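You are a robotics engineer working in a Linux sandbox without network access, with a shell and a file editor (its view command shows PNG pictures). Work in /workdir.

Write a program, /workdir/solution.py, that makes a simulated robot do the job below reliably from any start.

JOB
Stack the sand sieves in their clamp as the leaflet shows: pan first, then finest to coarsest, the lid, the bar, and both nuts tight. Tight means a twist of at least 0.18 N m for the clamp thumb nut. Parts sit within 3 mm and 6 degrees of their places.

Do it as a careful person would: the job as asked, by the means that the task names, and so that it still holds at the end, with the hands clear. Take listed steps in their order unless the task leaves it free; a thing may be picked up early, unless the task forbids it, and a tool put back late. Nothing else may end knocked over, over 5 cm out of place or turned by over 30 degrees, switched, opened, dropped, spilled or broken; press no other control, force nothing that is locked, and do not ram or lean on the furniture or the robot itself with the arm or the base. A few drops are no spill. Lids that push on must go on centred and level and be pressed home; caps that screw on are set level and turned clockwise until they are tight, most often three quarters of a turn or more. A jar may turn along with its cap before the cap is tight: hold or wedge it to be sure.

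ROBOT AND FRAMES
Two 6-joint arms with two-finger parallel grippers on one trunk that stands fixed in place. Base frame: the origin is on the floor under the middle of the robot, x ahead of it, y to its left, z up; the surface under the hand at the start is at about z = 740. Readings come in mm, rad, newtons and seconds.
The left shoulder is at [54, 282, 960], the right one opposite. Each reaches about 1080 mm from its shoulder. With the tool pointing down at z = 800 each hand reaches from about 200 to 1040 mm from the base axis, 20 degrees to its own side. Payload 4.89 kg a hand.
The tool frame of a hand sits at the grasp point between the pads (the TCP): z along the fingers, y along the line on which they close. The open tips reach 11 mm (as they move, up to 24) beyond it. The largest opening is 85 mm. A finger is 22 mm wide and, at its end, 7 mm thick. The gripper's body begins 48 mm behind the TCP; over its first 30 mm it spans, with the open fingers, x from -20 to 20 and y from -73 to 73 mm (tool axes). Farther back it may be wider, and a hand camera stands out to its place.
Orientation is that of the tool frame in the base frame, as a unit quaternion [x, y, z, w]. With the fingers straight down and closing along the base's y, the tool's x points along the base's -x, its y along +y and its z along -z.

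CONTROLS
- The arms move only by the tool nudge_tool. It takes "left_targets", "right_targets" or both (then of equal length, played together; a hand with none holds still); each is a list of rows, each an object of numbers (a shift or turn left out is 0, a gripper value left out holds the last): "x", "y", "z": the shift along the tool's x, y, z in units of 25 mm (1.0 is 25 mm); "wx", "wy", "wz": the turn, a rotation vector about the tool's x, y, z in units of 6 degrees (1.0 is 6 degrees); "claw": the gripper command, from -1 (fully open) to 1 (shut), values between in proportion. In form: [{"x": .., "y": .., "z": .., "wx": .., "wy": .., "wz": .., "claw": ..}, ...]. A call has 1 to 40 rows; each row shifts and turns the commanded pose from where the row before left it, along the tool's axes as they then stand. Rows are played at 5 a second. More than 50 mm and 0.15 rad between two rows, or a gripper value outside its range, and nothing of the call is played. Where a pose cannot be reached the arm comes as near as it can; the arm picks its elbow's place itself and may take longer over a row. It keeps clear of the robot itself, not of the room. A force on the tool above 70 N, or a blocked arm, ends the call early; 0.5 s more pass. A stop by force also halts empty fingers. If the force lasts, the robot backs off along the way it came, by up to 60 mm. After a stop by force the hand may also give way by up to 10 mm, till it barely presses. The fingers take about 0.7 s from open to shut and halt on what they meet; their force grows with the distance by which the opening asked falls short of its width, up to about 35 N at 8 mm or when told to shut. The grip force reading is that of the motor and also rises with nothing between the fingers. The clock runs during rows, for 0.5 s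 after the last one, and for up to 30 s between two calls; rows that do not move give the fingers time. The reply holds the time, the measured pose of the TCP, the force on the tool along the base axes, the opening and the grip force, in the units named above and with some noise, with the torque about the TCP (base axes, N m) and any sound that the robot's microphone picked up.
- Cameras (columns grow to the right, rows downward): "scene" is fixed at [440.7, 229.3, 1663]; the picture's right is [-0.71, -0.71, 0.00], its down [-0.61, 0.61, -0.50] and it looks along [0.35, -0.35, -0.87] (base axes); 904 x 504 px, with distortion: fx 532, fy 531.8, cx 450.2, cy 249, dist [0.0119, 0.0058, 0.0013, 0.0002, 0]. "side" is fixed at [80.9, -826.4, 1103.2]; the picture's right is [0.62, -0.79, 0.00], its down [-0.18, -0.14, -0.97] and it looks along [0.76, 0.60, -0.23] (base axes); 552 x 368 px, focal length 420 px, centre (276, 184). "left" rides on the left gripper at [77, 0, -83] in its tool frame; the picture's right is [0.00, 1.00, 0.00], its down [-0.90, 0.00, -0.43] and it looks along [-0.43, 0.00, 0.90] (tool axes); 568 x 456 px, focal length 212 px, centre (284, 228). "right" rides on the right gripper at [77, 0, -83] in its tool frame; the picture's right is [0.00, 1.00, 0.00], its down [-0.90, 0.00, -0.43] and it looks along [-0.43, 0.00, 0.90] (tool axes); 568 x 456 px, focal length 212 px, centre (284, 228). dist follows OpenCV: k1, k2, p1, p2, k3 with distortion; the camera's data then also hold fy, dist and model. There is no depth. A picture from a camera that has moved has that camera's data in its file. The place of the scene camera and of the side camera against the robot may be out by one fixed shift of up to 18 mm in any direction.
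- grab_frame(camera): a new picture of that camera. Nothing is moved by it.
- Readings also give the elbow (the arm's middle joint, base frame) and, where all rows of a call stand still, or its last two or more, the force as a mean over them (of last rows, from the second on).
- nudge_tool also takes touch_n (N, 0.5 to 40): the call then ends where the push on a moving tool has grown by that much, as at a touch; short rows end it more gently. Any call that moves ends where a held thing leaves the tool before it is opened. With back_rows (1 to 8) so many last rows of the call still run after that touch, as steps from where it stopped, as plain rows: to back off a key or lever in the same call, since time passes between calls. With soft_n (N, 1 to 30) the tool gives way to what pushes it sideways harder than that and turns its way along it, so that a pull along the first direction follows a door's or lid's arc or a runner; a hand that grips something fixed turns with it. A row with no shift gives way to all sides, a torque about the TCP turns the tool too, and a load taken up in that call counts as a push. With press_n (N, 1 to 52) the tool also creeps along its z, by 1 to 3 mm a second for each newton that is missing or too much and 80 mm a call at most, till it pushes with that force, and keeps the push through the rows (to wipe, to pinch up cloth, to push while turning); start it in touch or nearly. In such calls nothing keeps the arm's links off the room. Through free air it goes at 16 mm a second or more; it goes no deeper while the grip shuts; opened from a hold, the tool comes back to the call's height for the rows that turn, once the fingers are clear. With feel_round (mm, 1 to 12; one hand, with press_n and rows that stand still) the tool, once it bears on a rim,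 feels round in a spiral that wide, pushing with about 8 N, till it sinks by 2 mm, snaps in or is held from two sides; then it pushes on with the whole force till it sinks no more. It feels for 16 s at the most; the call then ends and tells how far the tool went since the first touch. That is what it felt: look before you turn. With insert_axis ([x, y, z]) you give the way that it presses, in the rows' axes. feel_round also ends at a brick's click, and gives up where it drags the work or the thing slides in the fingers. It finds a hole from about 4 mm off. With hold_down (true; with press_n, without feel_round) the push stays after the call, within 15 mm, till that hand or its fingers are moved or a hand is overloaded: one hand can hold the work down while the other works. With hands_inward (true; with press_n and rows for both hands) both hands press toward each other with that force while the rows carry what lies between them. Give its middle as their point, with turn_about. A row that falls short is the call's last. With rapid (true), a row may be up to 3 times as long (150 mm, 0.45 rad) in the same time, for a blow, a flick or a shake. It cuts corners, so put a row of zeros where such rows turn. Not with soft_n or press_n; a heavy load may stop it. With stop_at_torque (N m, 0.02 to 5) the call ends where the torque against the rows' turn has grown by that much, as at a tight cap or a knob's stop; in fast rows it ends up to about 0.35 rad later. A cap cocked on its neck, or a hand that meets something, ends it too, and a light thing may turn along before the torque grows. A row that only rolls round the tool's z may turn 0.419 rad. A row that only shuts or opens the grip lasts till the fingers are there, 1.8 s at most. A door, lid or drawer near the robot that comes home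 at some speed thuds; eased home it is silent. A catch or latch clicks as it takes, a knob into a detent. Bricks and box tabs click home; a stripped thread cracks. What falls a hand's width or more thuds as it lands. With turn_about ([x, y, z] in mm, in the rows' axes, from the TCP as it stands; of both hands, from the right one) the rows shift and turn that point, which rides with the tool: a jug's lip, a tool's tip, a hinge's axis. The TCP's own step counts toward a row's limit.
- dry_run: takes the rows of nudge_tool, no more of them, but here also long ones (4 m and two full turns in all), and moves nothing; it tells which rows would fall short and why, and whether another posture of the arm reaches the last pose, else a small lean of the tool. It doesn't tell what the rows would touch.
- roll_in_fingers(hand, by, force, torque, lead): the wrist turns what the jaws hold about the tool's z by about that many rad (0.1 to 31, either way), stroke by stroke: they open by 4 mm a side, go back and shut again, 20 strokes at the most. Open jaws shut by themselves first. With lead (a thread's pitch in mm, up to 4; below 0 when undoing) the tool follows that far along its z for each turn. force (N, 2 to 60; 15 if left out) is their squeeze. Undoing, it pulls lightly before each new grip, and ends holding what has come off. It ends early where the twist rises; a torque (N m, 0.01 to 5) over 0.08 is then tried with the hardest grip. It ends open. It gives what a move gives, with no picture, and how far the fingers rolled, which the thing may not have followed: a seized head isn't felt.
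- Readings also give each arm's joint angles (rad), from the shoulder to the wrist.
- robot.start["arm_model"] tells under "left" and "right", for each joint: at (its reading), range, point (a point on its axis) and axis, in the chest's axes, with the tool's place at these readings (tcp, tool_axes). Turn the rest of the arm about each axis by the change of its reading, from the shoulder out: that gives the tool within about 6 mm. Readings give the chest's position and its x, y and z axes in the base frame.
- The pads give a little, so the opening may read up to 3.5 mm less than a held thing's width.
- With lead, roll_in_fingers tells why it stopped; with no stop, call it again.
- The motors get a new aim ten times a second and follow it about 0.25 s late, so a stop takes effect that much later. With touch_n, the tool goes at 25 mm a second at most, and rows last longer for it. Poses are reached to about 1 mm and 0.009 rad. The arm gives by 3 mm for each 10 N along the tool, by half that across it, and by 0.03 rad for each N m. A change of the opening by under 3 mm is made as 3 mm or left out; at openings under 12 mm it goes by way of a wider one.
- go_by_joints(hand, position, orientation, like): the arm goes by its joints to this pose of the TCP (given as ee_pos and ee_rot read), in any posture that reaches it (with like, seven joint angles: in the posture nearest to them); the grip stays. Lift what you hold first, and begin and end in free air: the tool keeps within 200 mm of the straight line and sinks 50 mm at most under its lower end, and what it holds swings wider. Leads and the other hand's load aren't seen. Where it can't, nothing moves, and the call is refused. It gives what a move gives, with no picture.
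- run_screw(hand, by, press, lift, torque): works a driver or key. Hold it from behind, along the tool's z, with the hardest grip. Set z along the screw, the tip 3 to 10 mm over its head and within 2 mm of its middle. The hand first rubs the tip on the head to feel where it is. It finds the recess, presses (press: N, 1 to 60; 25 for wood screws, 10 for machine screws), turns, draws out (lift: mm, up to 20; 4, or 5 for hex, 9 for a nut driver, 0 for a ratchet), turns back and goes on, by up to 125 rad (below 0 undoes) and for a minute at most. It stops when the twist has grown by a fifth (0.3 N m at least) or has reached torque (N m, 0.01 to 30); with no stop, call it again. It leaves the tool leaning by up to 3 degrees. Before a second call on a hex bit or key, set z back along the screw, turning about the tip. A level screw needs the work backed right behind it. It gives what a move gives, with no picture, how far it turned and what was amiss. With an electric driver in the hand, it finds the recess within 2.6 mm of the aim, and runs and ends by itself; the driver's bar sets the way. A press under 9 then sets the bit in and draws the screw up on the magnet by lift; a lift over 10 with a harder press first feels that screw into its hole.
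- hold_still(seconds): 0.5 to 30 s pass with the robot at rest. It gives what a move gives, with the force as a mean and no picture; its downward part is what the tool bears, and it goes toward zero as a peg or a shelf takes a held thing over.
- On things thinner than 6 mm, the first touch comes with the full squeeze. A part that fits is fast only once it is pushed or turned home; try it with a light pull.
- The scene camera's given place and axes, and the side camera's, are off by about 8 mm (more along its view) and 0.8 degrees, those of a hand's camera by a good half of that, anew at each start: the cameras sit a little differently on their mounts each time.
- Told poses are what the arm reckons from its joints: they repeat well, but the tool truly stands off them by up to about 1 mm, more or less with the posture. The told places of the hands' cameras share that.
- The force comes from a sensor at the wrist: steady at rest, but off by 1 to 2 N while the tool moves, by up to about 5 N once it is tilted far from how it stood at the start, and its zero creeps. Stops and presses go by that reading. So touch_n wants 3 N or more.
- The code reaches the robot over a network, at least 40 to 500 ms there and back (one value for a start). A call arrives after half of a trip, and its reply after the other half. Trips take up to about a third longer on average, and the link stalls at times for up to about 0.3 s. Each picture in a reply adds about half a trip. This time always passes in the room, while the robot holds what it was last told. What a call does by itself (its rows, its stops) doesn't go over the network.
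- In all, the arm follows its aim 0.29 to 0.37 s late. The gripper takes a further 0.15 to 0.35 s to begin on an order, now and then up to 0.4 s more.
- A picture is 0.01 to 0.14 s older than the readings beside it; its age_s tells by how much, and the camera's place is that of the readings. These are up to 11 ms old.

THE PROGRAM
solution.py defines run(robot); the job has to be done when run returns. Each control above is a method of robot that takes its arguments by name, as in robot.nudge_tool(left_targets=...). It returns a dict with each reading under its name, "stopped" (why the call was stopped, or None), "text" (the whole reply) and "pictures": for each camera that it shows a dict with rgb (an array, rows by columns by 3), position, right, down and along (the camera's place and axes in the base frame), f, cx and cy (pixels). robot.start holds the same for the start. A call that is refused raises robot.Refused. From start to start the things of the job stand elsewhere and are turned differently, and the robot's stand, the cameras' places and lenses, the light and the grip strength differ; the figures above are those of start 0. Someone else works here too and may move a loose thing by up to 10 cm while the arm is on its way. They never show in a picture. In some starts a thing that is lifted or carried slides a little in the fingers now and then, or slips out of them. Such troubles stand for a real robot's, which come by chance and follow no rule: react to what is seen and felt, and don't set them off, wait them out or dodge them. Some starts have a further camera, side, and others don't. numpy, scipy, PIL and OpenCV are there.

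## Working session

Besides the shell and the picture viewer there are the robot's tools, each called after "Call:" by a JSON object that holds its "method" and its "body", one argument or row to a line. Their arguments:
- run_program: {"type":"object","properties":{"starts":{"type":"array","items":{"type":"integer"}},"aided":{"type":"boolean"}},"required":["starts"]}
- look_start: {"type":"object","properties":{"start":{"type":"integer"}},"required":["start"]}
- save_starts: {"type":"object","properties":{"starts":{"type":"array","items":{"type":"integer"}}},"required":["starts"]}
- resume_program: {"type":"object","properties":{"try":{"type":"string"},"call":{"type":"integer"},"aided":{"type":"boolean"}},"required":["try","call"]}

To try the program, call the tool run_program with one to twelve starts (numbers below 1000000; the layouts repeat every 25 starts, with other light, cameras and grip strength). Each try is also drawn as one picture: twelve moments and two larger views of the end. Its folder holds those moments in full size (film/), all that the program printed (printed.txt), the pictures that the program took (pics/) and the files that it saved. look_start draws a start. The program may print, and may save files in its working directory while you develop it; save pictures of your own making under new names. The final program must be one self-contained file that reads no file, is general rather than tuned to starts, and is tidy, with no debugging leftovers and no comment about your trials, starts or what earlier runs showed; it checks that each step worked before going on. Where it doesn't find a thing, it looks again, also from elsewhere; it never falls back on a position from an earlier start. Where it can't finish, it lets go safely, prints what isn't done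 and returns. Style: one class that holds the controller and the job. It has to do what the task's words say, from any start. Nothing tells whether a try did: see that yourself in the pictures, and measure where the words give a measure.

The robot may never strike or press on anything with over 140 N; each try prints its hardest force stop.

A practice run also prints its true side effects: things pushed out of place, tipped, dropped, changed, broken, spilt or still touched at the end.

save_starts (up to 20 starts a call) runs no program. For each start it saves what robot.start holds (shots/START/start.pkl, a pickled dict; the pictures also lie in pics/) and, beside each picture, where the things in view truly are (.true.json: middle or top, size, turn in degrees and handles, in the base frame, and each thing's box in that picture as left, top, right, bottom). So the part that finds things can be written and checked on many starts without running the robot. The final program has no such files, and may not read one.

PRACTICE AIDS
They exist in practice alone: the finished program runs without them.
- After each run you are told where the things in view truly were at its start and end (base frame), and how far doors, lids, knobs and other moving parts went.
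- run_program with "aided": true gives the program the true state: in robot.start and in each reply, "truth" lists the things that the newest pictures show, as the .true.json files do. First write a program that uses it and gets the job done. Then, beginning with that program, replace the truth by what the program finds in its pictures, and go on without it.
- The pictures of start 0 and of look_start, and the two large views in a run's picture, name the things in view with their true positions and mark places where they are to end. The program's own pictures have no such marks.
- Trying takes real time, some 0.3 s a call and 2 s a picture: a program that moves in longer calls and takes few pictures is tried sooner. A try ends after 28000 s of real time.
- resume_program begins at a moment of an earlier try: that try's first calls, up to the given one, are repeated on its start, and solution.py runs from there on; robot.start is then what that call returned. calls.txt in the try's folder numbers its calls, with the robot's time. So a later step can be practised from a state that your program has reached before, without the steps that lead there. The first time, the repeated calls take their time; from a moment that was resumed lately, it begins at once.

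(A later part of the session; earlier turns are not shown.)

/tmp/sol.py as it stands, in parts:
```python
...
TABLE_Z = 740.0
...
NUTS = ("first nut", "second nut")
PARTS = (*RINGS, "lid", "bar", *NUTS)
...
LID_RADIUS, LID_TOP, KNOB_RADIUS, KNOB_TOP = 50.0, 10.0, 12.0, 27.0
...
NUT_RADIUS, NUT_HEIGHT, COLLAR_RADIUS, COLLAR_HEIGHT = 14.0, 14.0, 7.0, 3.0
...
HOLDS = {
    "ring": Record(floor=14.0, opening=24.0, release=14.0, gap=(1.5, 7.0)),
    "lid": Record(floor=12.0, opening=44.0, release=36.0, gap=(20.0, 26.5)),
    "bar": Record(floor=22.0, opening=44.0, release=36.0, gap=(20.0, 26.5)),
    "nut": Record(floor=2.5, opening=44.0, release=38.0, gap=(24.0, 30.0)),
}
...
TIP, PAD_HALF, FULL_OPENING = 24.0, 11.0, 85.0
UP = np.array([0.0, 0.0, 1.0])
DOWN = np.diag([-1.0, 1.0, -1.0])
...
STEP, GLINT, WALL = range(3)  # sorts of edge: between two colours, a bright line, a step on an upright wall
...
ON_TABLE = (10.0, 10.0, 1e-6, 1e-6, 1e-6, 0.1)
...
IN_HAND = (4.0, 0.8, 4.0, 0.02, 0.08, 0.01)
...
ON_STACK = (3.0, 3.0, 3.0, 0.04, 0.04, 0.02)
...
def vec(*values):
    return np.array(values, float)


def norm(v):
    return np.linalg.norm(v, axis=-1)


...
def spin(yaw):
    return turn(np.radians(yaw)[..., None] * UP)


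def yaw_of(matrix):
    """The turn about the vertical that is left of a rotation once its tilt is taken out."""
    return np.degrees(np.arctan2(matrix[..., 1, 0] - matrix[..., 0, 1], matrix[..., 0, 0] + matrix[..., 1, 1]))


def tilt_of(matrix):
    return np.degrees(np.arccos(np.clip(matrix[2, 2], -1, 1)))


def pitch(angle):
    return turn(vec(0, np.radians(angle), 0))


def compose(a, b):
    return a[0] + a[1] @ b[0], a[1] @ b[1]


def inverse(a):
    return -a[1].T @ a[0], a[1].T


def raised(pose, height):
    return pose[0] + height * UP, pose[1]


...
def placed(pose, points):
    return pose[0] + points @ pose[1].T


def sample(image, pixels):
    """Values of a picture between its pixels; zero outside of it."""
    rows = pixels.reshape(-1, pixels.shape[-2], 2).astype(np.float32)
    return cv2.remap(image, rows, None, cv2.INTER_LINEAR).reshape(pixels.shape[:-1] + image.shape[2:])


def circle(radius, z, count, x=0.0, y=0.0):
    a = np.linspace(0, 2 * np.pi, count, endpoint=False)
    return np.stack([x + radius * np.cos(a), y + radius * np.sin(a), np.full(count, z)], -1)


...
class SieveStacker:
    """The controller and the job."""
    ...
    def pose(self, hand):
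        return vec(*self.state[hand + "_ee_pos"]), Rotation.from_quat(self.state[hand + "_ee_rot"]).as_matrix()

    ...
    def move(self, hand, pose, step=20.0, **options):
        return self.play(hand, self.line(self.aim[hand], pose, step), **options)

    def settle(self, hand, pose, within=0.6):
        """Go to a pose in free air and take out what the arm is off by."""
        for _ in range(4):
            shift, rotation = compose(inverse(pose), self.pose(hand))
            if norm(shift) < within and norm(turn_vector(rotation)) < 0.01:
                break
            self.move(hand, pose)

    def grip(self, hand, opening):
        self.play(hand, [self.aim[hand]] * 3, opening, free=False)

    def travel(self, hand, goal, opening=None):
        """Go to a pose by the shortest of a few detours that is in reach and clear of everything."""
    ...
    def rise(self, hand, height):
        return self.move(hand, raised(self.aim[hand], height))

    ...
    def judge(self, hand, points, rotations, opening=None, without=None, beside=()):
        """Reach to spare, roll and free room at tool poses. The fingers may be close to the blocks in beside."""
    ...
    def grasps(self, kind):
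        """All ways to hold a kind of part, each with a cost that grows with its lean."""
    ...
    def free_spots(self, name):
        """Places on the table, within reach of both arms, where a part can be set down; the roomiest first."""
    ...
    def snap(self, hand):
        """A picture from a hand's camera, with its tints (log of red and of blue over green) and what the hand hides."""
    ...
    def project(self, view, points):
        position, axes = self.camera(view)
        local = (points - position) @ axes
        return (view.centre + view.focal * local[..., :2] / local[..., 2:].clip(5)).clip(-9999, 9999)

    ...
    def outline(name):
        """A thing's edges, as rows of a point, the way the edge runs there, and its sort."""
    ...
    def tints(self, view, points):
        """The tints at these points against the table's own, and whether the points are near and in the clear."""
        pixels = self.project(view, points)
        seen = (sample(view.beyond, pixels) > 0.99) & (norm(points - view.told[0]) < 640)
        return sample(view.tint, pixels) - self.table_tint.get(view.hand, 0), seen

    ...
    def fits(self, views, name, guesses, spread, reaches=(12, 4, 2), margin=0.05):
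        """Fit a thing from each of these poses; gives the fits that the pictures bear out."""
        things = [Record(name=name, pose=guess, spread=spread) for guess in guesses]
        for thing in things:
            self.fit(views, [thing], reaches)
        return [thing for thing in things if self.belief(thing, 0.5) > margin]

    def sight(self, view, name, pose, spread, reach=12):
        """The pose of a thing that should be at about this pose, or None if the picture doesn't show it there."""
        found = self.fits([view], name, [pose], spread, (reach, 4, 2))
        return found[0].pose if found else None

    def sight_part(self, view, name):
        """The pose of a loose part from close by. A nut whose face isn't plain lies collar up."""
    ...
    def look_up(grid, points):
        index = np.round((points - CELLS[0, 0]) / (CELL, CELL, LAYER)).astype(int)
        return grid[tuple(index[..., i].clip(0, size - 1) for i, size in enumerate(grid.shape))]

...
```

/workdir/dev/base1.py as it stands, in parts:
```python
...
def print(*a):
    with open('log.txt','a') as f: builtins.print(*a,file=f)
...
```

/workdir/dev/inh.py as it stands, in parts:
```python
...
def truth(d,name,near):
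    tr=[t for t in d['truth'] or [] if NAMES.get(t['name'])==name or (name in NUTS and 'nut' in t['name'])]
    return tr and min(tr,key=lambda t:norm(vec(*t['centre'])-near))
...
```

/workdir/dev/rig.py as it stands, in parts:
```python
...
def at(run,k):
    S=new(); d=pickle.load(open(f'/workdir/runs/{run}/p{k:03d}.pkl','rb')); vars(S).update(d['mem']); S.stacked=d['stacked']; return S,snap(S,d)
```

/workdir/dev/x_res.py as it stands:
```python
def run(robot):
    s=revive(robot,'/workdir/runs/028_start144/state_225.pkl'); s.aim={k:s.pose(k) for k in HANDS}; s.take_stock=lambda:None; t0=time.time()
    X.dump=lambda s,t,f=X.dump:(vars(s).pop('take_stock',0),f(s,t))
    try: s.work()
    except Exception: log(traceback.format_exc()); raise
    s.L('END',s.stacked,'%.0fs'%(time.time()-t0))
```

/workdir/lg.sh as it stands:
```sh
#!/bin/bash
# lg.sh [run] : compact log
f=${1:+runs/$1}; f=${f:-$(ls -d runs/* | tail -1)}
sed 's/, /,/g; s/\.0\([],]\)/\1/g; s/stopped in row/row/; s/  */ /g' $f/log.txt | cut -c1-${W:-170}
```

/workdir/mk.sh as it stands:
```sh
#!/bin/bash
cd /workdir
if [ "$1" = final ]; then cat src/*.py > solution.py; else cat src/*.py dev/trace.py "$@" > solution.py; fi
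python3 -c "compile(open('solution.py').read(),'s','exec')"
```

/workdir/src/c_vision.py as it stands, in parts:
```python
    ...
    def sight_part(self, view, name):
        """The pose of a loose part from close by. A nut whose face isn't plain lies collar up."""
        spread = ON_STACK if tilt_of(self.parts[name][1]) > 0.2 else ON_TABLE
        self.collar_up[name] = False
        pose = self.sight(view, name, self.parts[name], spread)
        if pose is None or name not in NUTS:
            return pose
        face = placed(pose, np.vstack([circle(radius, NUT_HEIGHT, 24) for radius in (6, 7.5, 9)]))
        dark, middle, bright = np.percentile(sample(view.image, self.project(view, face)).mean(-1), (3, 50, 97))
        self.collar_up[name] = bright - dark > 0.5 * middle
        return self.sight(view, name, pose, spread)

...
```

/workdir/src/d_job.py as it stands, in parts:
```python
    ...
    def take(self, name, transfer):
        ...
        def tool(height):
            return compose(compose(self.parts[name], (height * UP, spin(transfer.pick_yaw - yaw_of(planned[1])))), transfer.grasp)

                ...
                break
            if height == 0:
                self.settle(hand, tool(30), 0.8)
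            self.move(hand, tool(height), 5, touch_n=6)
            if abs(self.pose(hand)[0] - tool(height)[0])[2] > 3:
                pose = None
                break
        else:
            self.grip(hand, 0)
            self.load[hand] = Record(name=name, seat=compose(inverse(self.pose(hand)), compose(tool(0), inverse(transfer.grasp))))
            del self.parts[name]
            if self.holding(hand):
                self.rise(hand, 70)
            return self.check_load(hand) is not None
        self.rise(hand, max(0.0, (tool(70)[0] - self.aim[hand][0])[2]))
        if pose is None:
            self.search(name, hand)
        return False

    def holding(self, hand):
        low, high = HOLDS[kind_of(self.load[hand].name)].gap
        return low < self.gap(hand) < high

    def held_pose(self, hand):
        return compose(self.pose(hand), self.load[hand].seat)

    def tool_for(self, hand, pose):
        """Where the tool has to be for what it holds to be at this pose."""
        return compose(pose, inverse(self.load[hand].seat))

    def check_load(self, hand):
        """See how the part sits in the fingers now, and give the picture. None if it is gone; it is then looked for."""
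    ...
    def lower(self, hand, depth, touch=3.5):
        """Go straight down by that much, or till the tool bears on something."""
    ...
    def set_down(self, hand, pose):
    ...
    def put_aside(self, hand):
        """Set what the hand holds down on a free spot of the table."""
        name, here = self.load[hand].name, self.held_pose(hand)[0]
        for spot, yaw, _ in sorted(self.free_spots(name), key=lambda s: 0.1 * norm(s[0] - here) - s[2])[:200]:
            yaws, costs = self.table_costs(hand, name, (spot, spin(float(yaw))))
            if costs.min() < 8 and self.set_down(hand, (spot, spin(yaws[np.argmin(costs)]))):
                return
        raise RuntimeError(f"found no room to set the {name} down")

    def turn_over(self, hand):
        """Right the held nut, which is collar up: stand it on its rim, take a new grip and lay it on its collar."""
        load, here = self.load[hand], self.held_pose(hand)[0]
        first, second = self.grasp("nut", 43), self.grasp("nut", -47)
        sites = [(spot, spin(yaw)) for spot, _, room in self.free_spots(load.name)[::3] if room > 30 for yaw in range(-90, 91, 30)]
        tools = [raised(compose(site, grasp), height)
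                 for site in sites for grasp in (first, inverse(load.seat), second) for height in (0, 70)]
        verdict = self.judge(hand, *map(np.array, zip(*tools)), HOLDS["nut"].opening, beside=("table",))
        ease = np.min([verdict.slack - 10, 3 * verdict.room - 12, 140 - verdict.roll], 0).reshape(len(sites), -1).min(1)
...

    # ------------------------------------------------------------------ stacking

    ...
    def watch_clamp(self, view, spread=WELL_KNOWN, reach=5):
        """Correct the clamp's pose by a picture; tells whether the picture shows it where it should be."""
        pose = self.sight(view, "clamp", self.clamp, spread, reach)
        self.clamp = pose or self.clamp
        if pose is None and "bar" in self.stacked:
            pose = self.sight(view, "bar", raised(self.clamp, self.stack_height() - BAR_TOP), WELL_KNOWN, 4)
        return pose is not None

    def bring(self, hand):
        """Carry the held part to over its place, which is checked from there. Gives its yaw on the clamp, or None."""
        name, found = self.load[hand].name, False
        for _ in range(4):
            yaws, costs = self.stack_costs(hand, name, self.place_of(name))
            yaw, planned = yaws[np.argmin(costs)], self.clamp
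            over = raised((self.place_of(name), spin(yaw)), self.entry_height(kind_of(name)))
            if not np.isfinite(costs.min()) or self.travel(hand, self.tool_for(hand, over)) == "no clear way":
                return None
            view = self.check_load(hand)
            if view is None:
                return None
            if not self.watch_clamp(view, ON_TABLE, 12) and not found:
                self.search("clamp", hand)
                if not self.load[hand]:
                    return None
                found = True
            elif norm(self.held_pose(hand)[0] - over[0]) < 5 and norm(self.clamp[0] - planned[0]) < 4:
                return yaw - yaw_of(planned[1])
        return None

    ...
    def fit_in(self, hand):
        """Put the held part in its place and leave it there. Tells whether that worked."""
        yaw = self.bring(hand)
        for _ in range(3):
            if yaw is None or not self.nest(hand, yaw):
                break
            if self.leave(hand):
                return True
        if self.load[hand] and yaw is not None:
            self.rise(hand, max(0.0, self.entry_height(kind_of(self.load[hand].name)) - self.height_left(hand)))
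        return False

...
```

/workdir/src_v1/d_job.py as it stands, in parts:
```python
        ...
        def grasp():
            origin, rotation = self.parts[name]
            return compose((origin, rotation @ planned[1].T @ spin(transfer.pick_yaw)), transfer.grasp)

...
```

Call:
{"method": "resume_program", "body": {
  "try": "028_start144",
  "call": 225,
  "aided": true
}}

```text
start 144: the program ran to its end; ended at 917 s after 351 calls; force stops 0; side effects: none; picture: runs/032_start144/film.png
truly, at the start (base frame, mm): sieve clamp middle [920.0, -239.0, 841.0], turned 76.0 degrees; catch pan middle [702.0, -484.0, 757.0], turned 123.0 degrees; blue sieve middle [886.0, -15.0, 757.0], turned -62.0 degrees; green sieve middle [764.0, -699.0, 757.0], turned 163.0 degrees; yellow sieve middle [724.0, 108.0, 757.0], turned -149.0 degrees; red sieve middle [866.0, -436.0, 757.0], turned 96.0 degrees; sieve lid middle [725.0, -77.0, 753.0], turned 142.0 degrees; clamp bar middle [742.0, -271.0, 757.0], turned 97.0 degrees; clamp thumb nut middle [885.0, 120.0, 747.0], turned -83.0 degrees; clamp thumb nut middle [817.0, -576.0, 747.0], turned 169.0 degrees
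truly, at the end (base frame, mm): sieve clamp middle [919.0, -239.0, 841.0], turned 76.0 degrees; catch pan middle [919.0, -239.0, 769.0], turned -149.0 degrees; blue sieve middle [919.0, -239.0, 796.0], turned -66.0 degrees; green sieve middle [918.0, -238.0, 823.0], turned -96.0 degrees; yellow sieve middle [918.0, -239.0, 850.0], turned -109.0 degrees; red sieve middle [918.0, -239.0, 877.0], turned 152.0 degrees; sieve lid middle [919.0, -239.0, 900.0], turned 157.0 degrees; clamp bar middle [919.0, -240.0, 914.0], turned -105.0 degrees; clamp thumb nut middle [938.0, -168.0, 944.0], turned -96.0 degrees; clamp thumb nut middle [901.0, -311.0, 944.0], turned -132.0 degrees
The sieves are stacked, and both nuts held against a twist of 0.22 N m.
```

```bash
cd /workdir && W=150 ./lg.sh | grep -v PLAN | head -70
```

```text
[235 t382 p2] TURNOVER
[238 t387 p3] held set_down first nut d [1,0.1,-1.6] 3 err [1,-3,-2] tilt 3/11
[248 t404 p3] lowered first nut [-100.7,-248.6,-191.9] F [0.1,0.2,0.6] gap 28.0
[252 t410 p4] see sight_part first nut OK q0.91 n29 d [-3.4,-0.3,-0] [0,0,-0] at [799.6,-556.3,740] tilt 0.0 true [799,-555,747] 0 94.0
[267 t433 p6] lowered first nut [-100.4,-241.7,-178.4] F [-0.3,0.4,4.3] gap 28.0
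[286 t465 p7] lowered first nut [-100.5,-248.5,-191.6] F [0.1,0.2,2] gap 27.2
[290 t474 p8] collar False lean 0 err [-2,0,0] tilt 0/180
[292 t476 p9] collar True lean 0 err [-0,0,-0] tilt 0/180
[298 t484 p10] TURNOVER
[311 t505 p11] lowered first nut [-100,-249,-191.2] F [-0.4,0.1,0.8] gap 28.0
[315 t511 p12] see sight_part first nut OK q0.72 n23 d [-4.9,-0.2,-0] [0,-0,0] at [800.4,-555.2,740] tilt 0.0 true [800,-559,747] 180 -152.0
[315 t511 p12] see sight_part first nut OK q0.89 n33 d [4.9,0.4,-0] [-0,0,-0] at [800.7,-560.1,740] tilt 0.0 true [800,-559,747] 180 -152.0
[315 t511 p12] collar True lean 43 err [1,-1,0] tilt 0/180
[317 t514 p13] see sight_part first nut OK q0.49 n16 d [-8.2,-1.1,0] [0,-0,0] at [799.7,-551.8,740] tilt 0.0 true [800,-559,747] 180 -152.0
[317 t514 p13] collar True lean 43 err [0,7,0] tilt 0/180
[320 t520 p14] see sight_part first nut OK q0.79 n25 d [6.4,-1.3,-0] [-0,0,-0] at [798.8,-558.2,740] tilt 0.0 true [800,-559,747] 180 -152.0
[320 t520 p14] collar False lean 0 err [-1,1,0] tilt 0/180
[323 t522 p15] collar False lean 0 err [-1,1,0] tilt 0/180
[325 t525 p16] collar True lean 0 err [0,0,0] tilt 0/180
[332 t534 p17] TURNOVER
[345 t555 p18] lowered first nut [-101.2,-248.7,-191.1] F [-0.4,0.2,0.1] gap 27.2
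[349 t561 p19] see sight_part first nut OK q0.69 n22 d [-4.6,-0.2,-0] [0,0,0] at [799.1,-555.2,740] tilt 0.0
[349 t561 p19] see sight_part first nut OK q0.89 n33 d [4.6,0.2,-0] [0,0,0] at [799.3,-559.7,740] tilt 0.0
[349 t561 p19] collar True lean 43
[351 t564 p20] see sight_part first nut OK q0.53 n17 d [-7,-0.2,0] [0,-0,0] at [799.1,-552.8,740] tilt 0.0
[351 t564 p20] see sight_part first nut OK q0.74 n29 d [8.4,0.5,0] [0,-0,0] at [799.6,-561.2,740] tilt 0.0
[351 t564 p20] collar True lean 43
[365 t587 p21] lowered first nut [-100.2,-242.1,-179.2] F [-0.1,0.9,4.4] gap 27.2
[386 t621 p22] lowered first nut [-100.7,-248.6,-191.3] F [-0.1,0,2.5] gap 27.2
[432 t683 p34] TURNOVER
[435 t689 p35] held set_down second nut d [-7,0.1,-5.4] 11 err [-2,3,-5] tilt 12/12
[445 t707 p35] lowered second nut [-177.7,207.9,-196.7] F [-0.6,0.3,-1.1] gap 27.7
[449 t711 p36] see sight_part second nut OK q0.93 n30 d [3.3,0.6,-0] [-0,0,-0] at [762.3,37.4,740] tilt 0.0 true [761,38,747] 0 -172.0
[456 t721 p38] held take second nut d [0.4,0.1,11.7] 5 err [1,-2,11] tilt 5/1
[467 t739 p38] lowered second nut [-181,213.7,-177.8] F [-0.1,0.2,1.6] gap 27.7
[477 t757 p39] held set_down second nut d [-1.5,0.2,2] 3 err [-0,2,-8] tilt 3/180
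[487 t774 p39] lowered second nut [-177.2,208,-191.5] F [0.3,0.5,2.1] gap 27.2
[491 t782 p40] collar False lean 20 err [-3,-1,0] tilt 0/180
[493 t785 p41] see sight_part second nut OK q0.83 n31 d [0.1,4,0] [-0,0,0] at [760.6,40.7,740] tilt 0.0 true [761,40,747] 180 -131.0
[493 t785 p41] collar True lean 20 err [-0,1,0] tilt 0/180
[499 t793 p42] TURNOVER
[512 t816 p43] lowered second nut [-177.9,208,-191] F [-0.9,0.6,-0.5] gap 27.2
[516 t821 p44] see sight_part second nut OK q0.65 n21 d [-4.7,-0.2,0] [-0,-0,-0] at [757.3,44.1,740] tilt 0.0 true [759,40,747] 180 138.0
[516 t821 p44] see sight_part second nut OK q0.87 n33 d [4.8,0.1,0] [0,0,-0] at [759.8,39.9,740] tilt 0.0 true [759,40,747] 180 138.0
[516 t821 p44] collar True lean 43 err [1,-0,0] tilt 0/180
[518 t824 p45] see sight_part second nut OK q0.50 n16 d [-8.6,-0.3,0] [0,-0,0] at [755.2,47.2,740] tilt 0.0 true [759,40,747] 180 138.0
[518 t824 p45] see sight_part second nut OK q0.55 n21 d [9.1,-0.7,0] [0,0,-0] at [759.2,39,740] tilt 0.0 true [759,40,747] 180 138.0
[518 t824 p45] collar True lean 43 err [0,-1,0] tilt 0/180
[534 t848 p46] lowered second nut [-180.9,214.3,-178.3] F [-0.6,0.8,4.8] gap 27.2
[540 t859 p46] STOP rise row 3 (right hand): the held thing left the tool; the commanded pose is now the measured one F [-1.9,0.5,-2.4] gap 0.0
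[543 t865 p46] SEARCH second nut check_load gap 38.1
[549 t877 p49] register fir(761,39)0.99 cla(919,-239)0.97
[549 t877 p49] found [761,39,740] err [-1,0,-0] tilt 0/0
[576 t917 p56] END ['pan','blue','green','yellow','red','lid','bar','first nut','second nut'] 400s
```

```bash
cd /workdir && python3 - <<'E'
p='src/d_job.py'; s=open(p).read()
i=s.index("    def turn_over("); j=s.index("    # ------------------------------------------------------------------ stacking")
s=s[:i]+'''    def turning_site(self, hand, grasps):
        """A pose on the free table at which the hand can hold a nut with each of these grasps."""
        name, here = self.load[hand].name, self.held_pose(hand)[0]
        sites = [(spot, spin(yaw)) for spot, _, _ in self.free_spots(name)[::3] for yaw in range(-90, 91, 30)]
        tools = [raised(compose(site, grasp), height) for site in sites for grasp in grasps for height in (0, 70)]
        verdict = self.judge(hand, *map(np.array, zip(*tools)), HOLDS["nut"].opening, beside=("table",))
        ease = np.min([verdict.slack - 10, 3 * verdict.room - 12, 140 - verdict.roll], 0).reshape(len(sites), -1).min(1)
        if ease.max() < 0:
            raise RuntimeError(f"found no room to turn the {name} over")
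        spots = np.array([spot for spot, _ in sites])
        inland = self.look_up(self.margin, spots).clip(0, 100)
        return sites[np.argmax(ease.clip(None, 30) + 0.1 * inland - 0.02 * norm(spots - here))]

    def turn_over(self, hand):
        """Right the held nut, which is collar up: stand it on its rim, take a new grip and lay it on its collar."""
        name = self.load[hand].name
        first, upright, second = (self.grasp("nut", lean) for lean in (43, 0, -47))
        site = self.turning_site(hand, (first, upright, second))

        def on_rim(tip, height):
            return compose(site, ((NUT_RADIUS + height) * UP - pitch(tip) @ UP * NUT_HEIGHT / 2, pitch(tip)))

        def pick(pose, grasp):
            self.settle(hand, raised(compose(pose, grasp), 10))
            self.move(hand, compose(pose, grasp), 2, touch_n=5)
            self.close_on(hand, name, pose)
            self.rise(hand, 25)

        if not self.set_down(hand, site) or self.travel(hand, raised(compose(site, upright), 30), HOLDS["nut"].opening):
            return
        lying = self.sight_part(self.snap(hand), name)
        if lying is None or norm(lying[0] - site[0]) > 15 or not self.collar_up[name]:
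            return
        self.move(hand, raised(compose((lying[0], site[1]), first), 30))
        pick((lying[0], site[1]), first)
        self.move(hand, self.tool_for(hand, on_rim(90, 20)))
        self.settle(hand, self.tool_for(hand, on_rim(90, 6)))
        self.lower(hand, 9)
        self.grip(hand, 2 * NUT_RADIUS + 5)
        self.rise(hand, 8)
        pick(on_rim(-90, -1), second)
        self.collar_up[name] = False
        self.set_down(hand, site)

'''+s[j:]
s=s.replace('''            self.grip(hand, 0)
            self.load[hand] = Record(name=name, seat=compose(inverse(self.pose(hand)), compose(tool(0), inverse(transfer.grasp))))
            del self.parts[name]
''','''            self.close_on(hand, name, compose(tool(0), inverse(transfer.grasp)))
''')
s=s.replace('''    def holding(self, hand):''','''    def close_on(self, hand, name, pose):
        self.grip(hand, 0)
        seat = compose(inverse(self.pose(hand)), pose)
        self.load[hand] = Record(name=name, seat=seat, first_seat=seat, source=pose)
        self.parts.pop(name, None)

    def wants_new_grip(self, hand):
        """Whether the part has slid so far in the fingers that it is better set down and taken anew."""
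        load = self.load[hand]
        shift, rotation = compose(inverse(load.first_seat), load.seat)
        return (norm(shift) + tilt_of(rotation) / 4 > (3.5 if load.name in NUTS else 7)
                and sum(setback[0] == load.name for setback in self.setbacks) < 2)

    def holding(self, hand):''')
s=s.replace('''        """Set what the hand holds down on a free spot of the table."""
        name, here = self.load[hand].name, self.held_pose(hand)[0]
        for spot, yaw, _ in sorted(self.free_spots(name), key=lambda s: 0.1 * norm(s[0] - here) - s[2])[:200]:
''','''        """Set what the hand holds down on the table, where it came from or on another free spot."""
        name, source, here = self.load[hand].name, self.load[hand].source, self.held_pose(hand)[0]
        spots = self.free_spots(name)
        if source[0][2] < TABLE_Z + 1 and norm(source[0] - here) < 90:
            spots.append((source[0], yaw_of(source[1]), np.inf))
        for spot, yaw, _ in sorted(spots, key=lambda s: 0.1 * norm(s[0] - here) - s[2])[:200]:
''')
s=s.replace('''        yaw = self.bring(hand)
        for _ in range(3):''','''        yaw = None if self.wants_new_grip(hand) else self.bring(hand)
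        for _ in range(3):''')
s=s.replace('''            view = self.check_load(hand)
            if view is None:
                return False
            self.watch_clamp(view)''','''            view = self.check_load(hand)
            if view is None or kind == "nut" and self.wants_new_grip(hand):
                return False
            self.watch_clamp(view)''')
open(p,'w').write(s)
E
./mk.sh; cd dev; cat > up2.py <<'E'
from inh import *
def one(run):
    rows=[]; held=[]
    for f in sorted(glob.glob(f'../runs/{run}/p*.pkl'))[0 if run[:3]>'029' else 50:]:
        k=int(f[-7:-4]); d=pickle.load(open(f,'rb'))
        if 'bar' not in d['stacked']: continue
        name=PARTS[min(8,len(d['stacked']))]
        if d['tag'].startswith('take'):
            S,v=at(run,k); pose=S.sight(v,name,S.parts[name],ON_TABLE)
            if pose is None or v.tool[0][2]>740+75: continue
            sh=sample(v.image,S.project(v,placed(pose,np.vstack([circle(r,14,24) for r in (6,7.5,9)])))).mean(-1); t=truth(d,name,pose[0])
            a,b,c=np.percentile(sh,(3,50,97))
            rows.append((round(float((c-a)/b),2),round(float((b-a)/b),2),run[4:],k,round(tilt_of(v.tool[1]@DOWN)),t and t['tilt']))
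        elif d['tag'].startswith('check_load'):
            S,v=at(run,k); l=S.load[v.hand]; p=compose(v.tool,l.seat); t=truth(d,name,p[0])
            if not t or t['tilt']>90: continue
            es=[]
            for extra in (0,1):
                o=SieveStacker.outline(name)
                if extra: o=np.vstack([o,np.column_stack([circle(13.7,3.2,24),np.cross(UP,circle(1,0,24)),np.full(24,WALL)])])
                S.outline=lambda n:o
                pinch=vec(0,0,TIP-10); sl=[(vec(x,0,z),np.eye(3)) for x in (0,-8,8) for z in (0,-8,8)]+[(pinch-pitch(s)@pinch,pitch(s)) for s in (12,-12,25,-25)]
                th=S.fits([v],name,[compose(v.tool,compose(s,l.seat)) for s in sl],IN_HAND)
                b=max(th,key=lambda x:x.hits-1.2*norm(x.pose[0]-p[0])); es+=[norm(placed(b.pose,7*UP)-t['centre']),abs(tilt_of(b.pose[1])-t['tilt']),b.share]
            held.append(es)
    return rows,held
R=Pool(2).map(one,[r for r in sorted(os.listdir('../runs')) if r[:3] in('025','026','028','030','032')])
rows=sorted(sum([r[0] for r in R],[])); held=np.array(sum([r[1] for r in R],[]))
for r in rows[-13:]: print(r)
print(np.percentile(held,[2,50,90,97,100],0))
E
python3 up2.py
```

```text
multiprocessing.pool.RemoteTraceback: 
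"""
Traceback (most recent call last):
  File "/workdir/dev/up2.py", line 24, in one
    b=max(th,key=lambda x:x.hits-1.2*norm(x.pose[0]-p[0])); es+=[norm(placed(b.pose,7*UP)-t['centre']),abs(tilt_of(b.pose[1])-t['tilt']),b.share]
ValueError: max() iterable argument is empty
"""

The above exception was the direct cause of the following exception:

Traceback (most recent call last):
  File "/workdir/dev/up2.py", line 27, in <module>
    R=Pool(2).map(one,[r for r in sorted(os.listdir('../runs')) if r[:3] in('025','026','028','030','032')])
ValueError: max() iterable argument is empty
```

```bash
cd /workdir/dev; sed -i 's/norm(x.pose\[0\]-p\[0\])); es/norm(x.pose[0]-p[0]),default=Record(pose=p,share=0)); es/' up2.py; python3 up2.py 2>&1 | tail -22
```

```text
(0.2, 0.11, 'start118', 95, 0, 0)
(0.21, 0.07, 'start107', 76, 0, 0)
(0.21, 0.08, 'start113', 71, 0, 0)
(0.21, 0.14, 'start112', 77, 0, 0)
(0.26, 0.1, 'start132', 82, 0, 0)
(0.28, 0.13, 'start108', 62, 0, 0)
(0.53, 0.41, 'start144', 9, 0, 180)
(0.59, 0.47, 'start144', 16, 1, 180)
(0.77, 0.59, 'start144', 20, 43, [])
(0.82, 0.67, 'start144', 45, 43, 180)
(0.9, 0.71, 'start144', 13, 43, 180)
(0.93, 0.72, 'start144', 41, 20, 180)
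(1.04, 0.72, 'start142', 94, 30, [])
[[ 0.25  0.12  0.65  0.45  0.07  0.64]
 [ 1.22  0.69  0.85  1.5   0.64  0.85]
 [ 2.65  1.09  0.91  2.88  1.65  0.93]
 [ 3.47  1.5   0.94  3.54  2.18  0.95]
 [70.05  5.5   0.95 70.05  4.56  0.97]]
```

```bash
cd /workdir && python3 - <<'E'
p='src/c_vision.py'; s=open(p).read()
s=s.replace("dark, middle, bright = np.percentile(sample(view.image, self.project(view, face)).mean(-1), (3, 50, 97))","dark, middle = np.percentile(sample(view.image, self.project(view, face)).mean(-1), (3, 50))")
s=s.replace("bright - dark > 0.5 * middle","dark < 0.73 * middle")
open(p,'w').write(s)
E
./mk.sh dev/x6.py; cat > rd.sh <<'E'
#!/bin/bash
for d in runs/$1_*$2; do echo "== $(basename $d)"; W=${W:-120} ./lg.sh $(basename $d) | grep -v "PLAN.*(\|lowered\|register\|feel \|STROKES\|TIGHTEN\|SOUND\|SEARCH.*check_load\|see .* OK\|collar" | sed 's/ t[0-9]* / /' | tail -${H:-16}; done
E
chmod +x rd.sh
```

```text
(no output)
```

Call:
{"method": "run_program", "body": {
  "starts": [150,151,152,153,154,155],
  "aided": true
}}

```text
start 150: the program ran to its end; ended at 395 s after 176 calls; force stops 0; side effects: sieve blue on the floor; picture: runs/033_start150/film.png
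truly, at the start (base frame, mm): sieve clamp middle [865.0, -200.0, 841.0], turned -90.0 degrees; catch pan middle [722.0, -262.0, 757.0], turned 5.0 degrees; blue sieve middle [883.0, -27.0, 757.0], turned 89.0 degrees; green sieve middle [898.0, -658.0, 757.0], turned 59.0 degrees; yellow sieve middle [757.0, 136.0, 757.0], turned -60.0 degrees; red sieve middle [985.0, -386.0, 757.0], turned 164.0 degrees; sieve lid middle [719.0, -80.0, 753.0], turned 82.0 degrees; clamp bar middle [977.0, -62.0, 757.0], turned 85.0 degrees; clamp thumb nut middle [915.0, 125.0, 747.0], turned -102.0 degrees; clamp thumb nut middle [884.0, -390.0, 747.0], turned 132.0 degrees
truly, at the end (base frame, mm): sieve clamp middle [865.0, -200.0, 841.0], turned -90.0 degrees; catch pan middle [865.0, -201.0, 769.0], turned 111.0 degrees; blue sieve middle [356.0, -126.0, 17.0], turned -107.0 degrees; green sieve middle [898.0, -658.0, 757.0], turned 59.0 degrees; yellow sieve middle [757.0, 136.0, 757.0], turned -60.0 degrees; red sieve middle [985.0, -386.0, 757.0], turned 164.0 degrees; sieve lid middle [719.0, -79.0, 753.0], turned 83.0 degrees; clamp bar middle [977.0, -62.0, 757.0], turned 85.0 degrees; clamp thumb nut middle [915.0, 125.0, 747.0], turned -102.0 degrees; clamp thumb nut middle [884.0, -390.0, 747.0], turned 132.0 degrees
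Not done: can't find the blue any more. Not in place: blue, green, yellow, red, lid, bar, first nut, second nut. The nuts are not known to be tight.

start 151: the program ran to its end; ended at 815 s after 486 calls; force stops 0; side effects: sieve nut1 on the floor; sieve yellow was dropped, not set down; sieve green was dropped, not set down; sieve lid was dropped, not set down; sieve pan was dropped, not set down; sieve nut1 was dropped, not set down; picture: runs/033_start151/film.png
truly, at the start (base frame, mm): sieve clamp middle [863.0, -125.0, 841.0], turned 23.0 degrees; catch pan middle [662.0, -342.0, 757.0], turned -72.0 degrees; blue sieve middle [836.0, 312.0, 757.0], turned -176.0 degrees; green sieve middle [753.0, -526.0, 757.0], turned -38.0 degrees; yellow sieve middle [659.0, 103.0, 757.0], turned -45.0 degrees; red sieve middle [925.0, -328.0, 757.0], turned 124.0 degrees; sieve lid middle [916.0, 167.0, 753.0], turned 14.0 degrees; clamp bar middle [808.0, 85.0, 757.0], turned -95.0 degrees; clamp thumb nut middle [623.0, 244.0, 747.0], turned 79.0 degrees; clamp thumb nut middle [763.0, -273.0, 747.0], turned 58.0 degrees
truly, at the end (base frame, mm): sieve clamp middle [863.0, -125.0, 841.0], turned 23.0 degrees; catch pan middle [863.0, -125.0, 769.0], turned -65.0 degrees; blue sieve middle [864.0, -125.0, 796.0], turned 159.0 degrees; green sieve middle [863.0, -125.0, 823.0], turned 0.0 degrees; yellow sieve middle [863.0, -125.0, 850.0], turned -74.0 degrees; red sieve middle [862.0, -125.0, 877.0], turned 123.0 degrees; sieve lid middle [861.0, -125.0, 900.0], turned 53.0 degrees; clamp bar middle [863.0, -125.0, 914.0], turned -157.0 degrees; clamp thumb nut middle [623.0, 244.0, 747.0], turned 79.0 degrees; clamp thumb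 nut middle [-858.0, -244.0, 14.0], turned 9.0 degrees
Not done: can't find the first nut any more. Not in place: first nut, second nut. The nuts are not known to be tight.

start 152: the program ran to its end; ended at 908 s after 545 calls; force stops 0; side effects: sieve bar was dropped, not set down; sieve lid was dropped, not set down; sieve green was dropped, not set down; sieve pan was dropped, not set down; sieve nut1 was dropped, not set down; picture: runs/033_start152/film.png
truly, at the start (base frame, mm): sieve clamp middle [855.0, -223.0, 841.0], turned 0.0 degrees; catch pan middle [758.0, -610.0, 757.0], turned -46.0 degrees; blue sieve middle [913.0, 197.0, 757.0], turned -162.0 degrees; green sieve middle [785.0, -406.0, 757.0], turned -178.0 degrees; yellow sieve middle [908.0, -16.0, 757.0], turned 88.0 degrees; red sieve middle [966.0, -666.0, 757.0], turned -166.0 degrees; sieve lid middle [756.0, -5.0, 753.0], turned 124.0 degrees; clamp bar middle [672.0, -364.0, 757.0], turned 97.0 degrees; clamp thumb nut middle [801.0, 233.0, 747.0], turned 3.0 degrees; clamp thumb nut middle [890.0, -522.0, 747.0], turned -17.0 degrees
truly, at the end (base frame, mm): sieve clamp middle [855.0, -223.0, 841.0], turned 0.0 degrees; catch pan middle [855.0, -223.0, 769.0], turned -27.0 degrees; blue sieve middle [855.0, -223.0, 796.0], turned 96.0 degrees; green sieve middle [854.0, -223.0, 823.0], turned -160.0 degrees; yellow sieve middle [854.0, -223.0, 850.0], turned 56.0 degrees; red sieve middle [855.0, -224.0, 877.0], turned -118.0 degrees; sieve lid middle [854.0, -224.0, 900.0], turned 107.0 degrees; clamp bar middle [856.0, -222.0, 914.0], turned -180.0 degrees; clamp thumb nut middle [929.0, -223.0, 944.0], turned -76.0 degrees; clamp thumb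 nut middle [781.0, -223.0, 944.0], turned -40.0 degrees
The sieves are stacked, and both nuts held against a twist of 0.22 N m.

start 153: the program ran to its end; ended at 935 s after 540 calls; force stops 1, the hardest at 70 N; side effects: sieve lid was dropped, not set down; sieve green was dropped, not set down; sieve red was dropped, not set down; sieve pan was dropped, not set down; sieve blue was dropped, not set down; sieve yellow was dropped, not set down; picture: runs/033_start153/film.png
truly, at the start (base frame, mm): sieve clamp middle [765.0, -236.0, 841.0], turned -98.0 degrees; catch pan middle [692.0, -456.0, 757.0], turned -74.0 degrees; blue sieve middle [832.0, -29.0, 757.0], turned -63.0 degrees; green sieve middle [717.0, -628.0, 757.0], turned 14.0 degrees; yellow sieve middle [694.0, 243.0, 757.0], turned -85.0 degrees; red sieve middle [872.0, -564.0, 757.0], turned -135.0 degrees; sieve lid middle [678.0, 52.0, 753.0], turned -78.0 degrees; clamp bar middle [637.0, -186.0, 757.0], turned 101.0 degrees; clamp thumb nut middle [819.0, 99.0, 747.0], turned -1.0 degrees; clamp thumb nut middle [921.0, -398.0, 747.0], turned 60.0 degrees
truly, at the end (base frame, mm): sieve clamp middle [765.0, -236.0, 841.0], turned -98.0 degrees; catch pan middle [765.0, -236.0, 769.0], turned 109.0 degrees; blue sieve middle [766.0, -237.0, 796.0], turned 2.0 degrees; green sieve middle [767.0, -237.0, 823.0], turned -105.0 degrees; yellow sieve middle [767.0, -237.0, 850.0], turned 61.0 degrees; red sieve middle [766.0, -237.0, 877.0], turned -62.0 degrees; sieve lid middle [671.0, -175.0, 764.0], turned 175.0 degrees; clamp bar middle [619.0, -191.0, 757.0], turned 99.0 degrees; clamp thumb nut middle [819.0, 99.0, 747.0], turned -1.0 degrees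; clamp thumb nut middle [921.0, -398.0, 747.0], turned 60.0 degrees
Not done: the lid wouldn't go into its place. Not in place: lid, bar, first nut, second nut. The nuts are not known to be tight.

start 154: the program ran to its end; ended at 373 s after 196 calls; force stops 0; side effects: sieve blue on the floor; picture: runs/033_start154/film.png
truly, at the start (base frame, mm): sieve clamp middle [883.0, -267.0, 841.0], turned 102.0 degrees; catch pan middle [692.0, -505.0, 757.0], turned 91.0 degrees; blue sieve middle [819.0, -14.0, 757.0], turned -165.0 degrees; green sieve middle [743.0, -680.0, 757.0], turned -92.0 degrees; yellow sieve middle [731.0, 192.0, 757.0], turned -36.0 degrees; red sieve middle [901.0, -466.0, 757.0], turned 118.0 degrees; sieve lid middle [663.0, -85.0, 753.0], turned 160.0 degrees; clamp bar middle [693.0, -285.0, 757.0], turned -70.0 degrees; clamp thumb nut middle [885.0, 109.0, 747.0], turned -129.0 degrees; clamp thumb nut middle [962.0, -586.0, 747.0], turned 157.0 degrees
truly, at the end (base frame, mm): sieve clamp middle [883.0, -267.0, 841.0], turned 102.0 degrees; catch pan middle [884.0, -266.0, 769.0], turned -173.0 degrees; blue sieve middle [1190.0, 458.0, 17.0], turned -37.0 degrees; green sieve middle [743.0, -680.0, 757.0], turned -92.0 degrees; yellow sieve middle [731.0, 192.0, 757.0], turned -36.0 degrees; red sieve middle [901.0, -466.0, 757.0], turned 118.0 degrees; sieve lid middle [663.0, -85.0, 753.0], turned 160.0 degrees; clamp bar middle [693.0, -285.0, 757.0], turned -70.0 degrees; clamp thumb nut middle [885.0, 109.0, 747.0], turned -129.0 degrees; clamp thumb nut middle [962.0, -586.0, 747.0], turned 157.0 degrees
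Not done: can't find the blue any more. Not in place: blue, green, yellow, red, lid, bar, first nut, second nut. The nuts are not known to be tight.

start 155: the program ran to its end; ended at 607 s after 331 calls; force stops 0; side effects: sieve yellow was dropped, not set down; sieve pan was dropped, not set down; sieve green was dropped, not set down; picture: runs/033_start155/film.png
truly, at the start (base frame, mm): sieve clamp middle [856.0, -112.0, 841.0], turned 80.0 degrees; catch pan middle [782.0, -339.0, 757.0], turned -104.0 degrees; blue sieve middle [709.0, 246.0, 757.0], turned 137.0 degrees; green sieve middle [784.0, -593.0, 757.0], turned 102.0 degrees; yellow sieve middle [934.0, 248.0, 757.0], turned -48.0 degrees; red sieve middle [975.0, -337.0, 757.0], turned -16.0 degrees; sieve lid middle [751.0, 86.0, 753.0], turned -69.0 degrees; clamp bar middle [665.0, -137.0, 757.0], turned 104.0 degrees; clamp thumb nut middle [623.0, 4.0, 747.0], turned 146.0 degrees; clamp thumb nut middle [674.0, -358.0, 747.0], turned -85.0 degrees
truly, at the end (base frame, mm): sieve clamp middle [856.0, -112.0, 841.0], turned 80.0 degrees; catch pan middle [857.0, -112.0, 769.0], turned -12.0 degrees; blue sieve middle [856.0, -112.0, 796.0], turned 49.0 degrees; green sieve middle [856.0, -112.0, 823.0], turned -134.0 degrees; yellow sieve middle [832.0, 122.0, 762.0], turned -12.0 degrees; red sieve middle [975.0, -337.0, 757.0], turned -16.0 degrees; sieve lid middle [746.0, 89.0, 753.0], turned -72.0 degrees; clamp bar middle [665.0, -137.0, 757.0], turned 104.0 degrees; clamp thumb nut middle [623.0, 4.0, 747.0], turned 146.0 degrees; clamp thumb nut middle [674.0, -358.0, 747.0], turned -85.0 degrees
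Not done: the yellow wouldn't go into its place. Not in place: yellow, red, lid, bar, first nut, second nut. The nuts are not known to be tight.
```

```bash
cd /workdir && H=12 ./rd.sh 033
```

```text
== 033_start150
[39 p14] DROP pan 5 22 [679,-278,860]
[43 p15] LIES pan [([696,-285,757],0)] clamp [865,-200]
[47 p17] found [696,-285,740] err [-0,0,-0] tilt 0/0
[65 p22] STOP move row 14 (right hand): the force on the tool changed by as much as was asked; the commanded pose n
[67 p22] STOP move row 4 (right hand): the force on the tool changed by as much as was asked; the commanded pose no
[69 p22] STOP move row 4 (right hand): the force on the tool changed by as much as was asked; the commanded pose no
[71 p22] STOP move row 4 (right hand): the force on the tool changed by as much as was asked; the commanded pose no
[90 p27] DROP blue 11 20 [842,-101,1032]
[94 p28] LIES blue [([356,-126,17],0)] clamp [865,-200]
[176 p66] END 1
== 033_start151
[309 p82] found [869,47,740] err [-1,1,0] tilt 0/0
[329 p87] STOP move row 15 (right hand): the force on the tool changed by as much as was asked; the commanded pose 
[331 p87] STOP move row 4 (right hand): the force on the tool changed by as much as was asked; the commanded pose n
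[333 p87] STOP move row 4 (right hand): the force on the tool changed by as much as was asked; the commanded pose n
[335 p87] STOP move row 4 (right hand): the force on the tool changed by as much as was asked; the commanded pose n
[355 p92] DROP bar 14 15 [863,-124,944]
[359 p93] LIES bar [([863,-124,914],0)] clamp [863,-124]
[363 p95] found [863,-124,897] err [-0,-0,0] tilt 0/0
[381 p100] STOP move row 25 (right hand): the force on the tool changed by as much as was asked; the commanded pose
[400 p105] DROP first nut 8 10 [765,-163,960]
[404 p106] LIES first nut [([623,244,747],0),([-857,-243,14],90)] clamp [863,-124]
[486 p144] END 7
== 033_start152
[473 p130] held set_down second nut d [-0.3,0,0.3] 1 err [4,-2,-2] tilt 1/180
[476 p130] STOP move row 15 (right hand): the force on the tool changed by as much as was asked; the commanded pose
[478 p130] STOP move row 4 (right hand): the force on the tool changed by as much as was asked; the commanded pose 
[480 p130] STOP move row 4 (right hand): the force on the tool changed by as much as was asked; the commanded pose 
[482 p130] STOP move row 4 (right hand): the force on the tool changed by as much as was asked; the commanded pose 
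[510 p132] STOP move row 15 (right hand): the force on the tool changed by as much as was asked; the commanded pose
[512 p132] STOP move row 4 (right hand): the force on the tool changed by as much as was asked; the commanded pose 
[514 p132] STOP move row 3 (right hand): the force on the tool changed by as much as was asked; the commanded pose 
[516 p132] STOP move row 3 (right hand): the force on the tool changed by as much as was asked; the commanded pose 
[537 p137] STOP move row 10 (right hand): the force on the tool changed by as much as was asked; the commanded pose
[540 p138] held nest second nut d [0.3,-0,-0.1] 1 err [3,1,-2] tilt 0/0
[545 p139] END 9
== 033_start153
[421 p121] found [679,-180,760] err [2,0,9] tilt 6/171
[435 p126] found [676,-183,760] err [2,0,9] tilt 6/170
[450 p131] found [674,-180,760] err [2,0,9] tilt 6/170
[465 p136] found [674,-180,760] err [2,0,10] tilt 6/170
[472 p138] STOP grip row 3 (right hand): the force on the tool passed its limit at 70 N (the readings are from afte
[480 p141] found [676,-184,760] err [2,-0,9] tilt 6/171
[494 p146] found [674,-181,760] err [2,-0,9] tilt 6/171
[500 p148] STOP move row 6 (right hand): the force on the tool changed by as much as was asked; the commanded pose 
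[509 p151] found [673,-179,760] err [2,-0,9] tilt 6/171
[523 p156] found [673,-177,760] err [2,0,9] tilt 6/171
[539 p161] found [672,-175,760] err [2,0,9] tilt 6/171
[540 p161] END 5
== 033_start154
[39 p14] DROP pan 20 22 [864,-270,960]
[43 p15] LIES pan [([860,-271,776],0)] clamp [884,-267]
[47 p17] found [859,-272,759] err [-1,-1,0] tilt 2/0
[70 p22] STOP move row 13 (right hand): the force on the tool changed by as much as was asked; the commanded pose n
[72 p22] STOP move row 5 (right hand): the force on the tool changed by as much as was asked; the commanded pose no
[74 p22] STOP move row 4 (right hand): the force on the tool changed by as much as was asked; the commanded pose no
[76 p22] STOP move row 5 (right hand): the force on the tool changed by as much as was asked; the commanded pose no
[90 p26] STOP move row 4 (right hand): the held thing left the tool; the commanded pose is now the measured one F [
[98 p29] found [820,-14,740] err [1,-1,-0] tilt 0/0
[110 p32] DROP blue 14 24 [834,-154,987]
[114 p33] LIES blue [([1190,458,17],180)] clamp [883,-267]
[196 p71] END 1
== 033_start155
[293 p98] SEARCH yellow take gap 24.0
[299 p101] found [834,125,740] err [2,3,-5] tilt 0/7
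[303 p103] see sight_part yellow NO q0.29 n20 d [5.9,-0.3,-0] [-0,0,-0] at [839.7,125.9,740] tilt 0.0 true [832,122
[304 p103] SEARCH yellow take gap 23.5
[310 p106] found [833,123,740] err [1,1,-5] tilt 0/7
[312 p107] see sight_part yellow NO q0.29 n18 d [3.4,4.2,0] [-0,0,-0] at [836.5,127.1,740] tilt 0.0 true [832,122,7
[313 p107] SEARCH yellow take gap 24.4
[319 p110] found [834,124,740] err [2,2,-5] tilt 0/7
[323 p112] see sight_part yellow NO q0.28 n19 d [5.7,-0.2,-0] [0,0,-0] at [839.4,126.2,740] tilt 0.0 true [832,122,
[324 p112] SEARCH yellow take gap 23.5
[330 p115] found [834,124,740] err [2,2,-5] tilt 0/7
[331 p115] END 3
```

```bash
cd /workdir && grep -l "SEARCH clamp" runs/*/log.txt; grep -c ASIDE runs/033*/log.txt; grep -h "held \|ASIDE" runs/033*/log.txt | sed 's/, /,/g; s/\.0\b//g' | cut -c1-120 | head -30; cd dev; cat > t.py <<'E'
from inh import *
def one(run):
    g={};kn=[]
    for f in sorted(glob.glob(f'../runs/{run}/p*.pkl'))[12:]:
        d=pickle.load(open(f,'rb')); k=int(f[-7:-4])
        if d['tag'].startswith('check_load') and 'nut' in d['tag']: g.setdefault(d['cam'][0],[]).append(d['read'][d['cam']+'_grip_force'])
        if d['tag'].startswith('take') and len(d['stacked'])==5:
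            S,v=at(run,k); p=S.sight(v,'lid',S.parts['lid'],ON_STACK if tilt_of(S.parts['lid'][1])>.2 else ON_TABLE)
            if p: kn.append((np.median(S.tints(v,placed(p,circle(6,KNOB_TOP,12)))[0][:,1]),np.median(S.tints(v,placed(p,circle(38,LID_TOP,12)))[0][:,1])))
    return run[9:],{h:float(np.median(x)) for h,x in g.items()},np.round([min(k[0] for k in kn),max(k[0] for k in kn),max(k[1] for k in kn)],2) if kn else None
for r in Pool(2).map(one,[r for r in sorted(os.listdir('../runs')) if r[:3] in('025','026','028') or r=='033_start153']): print(*r)
E
python3 t.py
```

```text
runs/023_start82/log.txt
runs/024_start82/log.txt
runs/033_start150/log.txt:0
runs/033_start151/log.txt:0
runs/033_start152/log.txt:0
runs/033_start153/log.txt:0
runs/033_start154/log.txt:0
runs/033_start155/log.txt:0
[470 t783 p129]    held take second nut d [0.5,0.4,0.9] 0 err [5,1,-2] tilt 0/180
[473 t788 p130]    held set_down second nut d [-0.3,0,0.3] 1 err [4,-2,-2] tilt 1/180
[540 t900 p138]    held nest second nut d [0.3,-0,-0.1] 1 err [3,1,-2] tilt 0/0
[62 t113 p21]    held bring pan d [0,0.4,-4.6] 0 err [-0,1,-0] tilt 1/0
[180 t318 p52]    STOP move stopped in row 4 (right hand): the held thing left the tool; the commanded pose is now the m
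[285 t475 p80]    held take red d [1.7,0.1,-3.1] 0 err [1,-0,-0] tilt 0/0
[90 t164 p26]    STOP move stopped in row 4 (right hand): the held thing left the tool; the commanded pose is now the me
100 {'r': 25.55, 'l': 25.55} [-0.08 -0.07 -0.83]
101 {'r': 37.650000000000006} [ 0.01  0.03 -0.83]
102 {'r': 31.7} [-0.03 -0.02 -0.8 ]
104 {'r': 31.700000000000003} [-0.05 -0.03 -0.82]
103 {'r': 23.65} [-0.08 -0.04 -0.81]
105 {'r': 44.849999999999994} [-0.14 -0.1  -0.9 ]
106 {'r': 25.8} [-0.1  -0.06 -0.84]
108 {'r': 24.8} [-0.07 -0.02 -0.82]
109 {'r': 25.7} [-0.07 -0.02 -0.82]
110 {'r': 22.95, 'l': 22.6} [-0.05 -0.02 -0.82]
111 {'l': 31.75, 'r': 31.65} [-0.03  0.   -0.78]
112 {'r': 21.8} [-0.07 -0.01 -0.86]
113 {'r': 36.7, 'l': 36.7} [-0.01  0.01 -0.84]
114 {'l': 34.8, 'r': 34.7} [-0.03 -0.01 -0.78]
115 {'l': 42.9, 'r': 42.8} [ 0.01  0.04 -0.79]
116 {'l': 21.6, 'r': 21.700000000000003} [-0.09 -0.08 -0.87]
107 {'r': 24.65} [-0.07 -0.04 -0.88]
117 {'r': 39.3, 'l': 39.5} [-0.    0.01 -0.73]
118 {'r': 34.9} [ 0.04  0.06 -0.8 ]
119 {'r': 23.8} [ 0.    0.01 -0.8 ]
132 {'r': 29.75} [-0.02 -0.01 -0.87]
142 {'r': 39.1, 'l': 38.85} [ 0.01  0.01 -0.71]
143 {'r': 40.75} [ 0.03  0.06 -0.8 ]
144 {'r': 29.85} [-0.06 -0.02 -0.83]
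153 {} None
```

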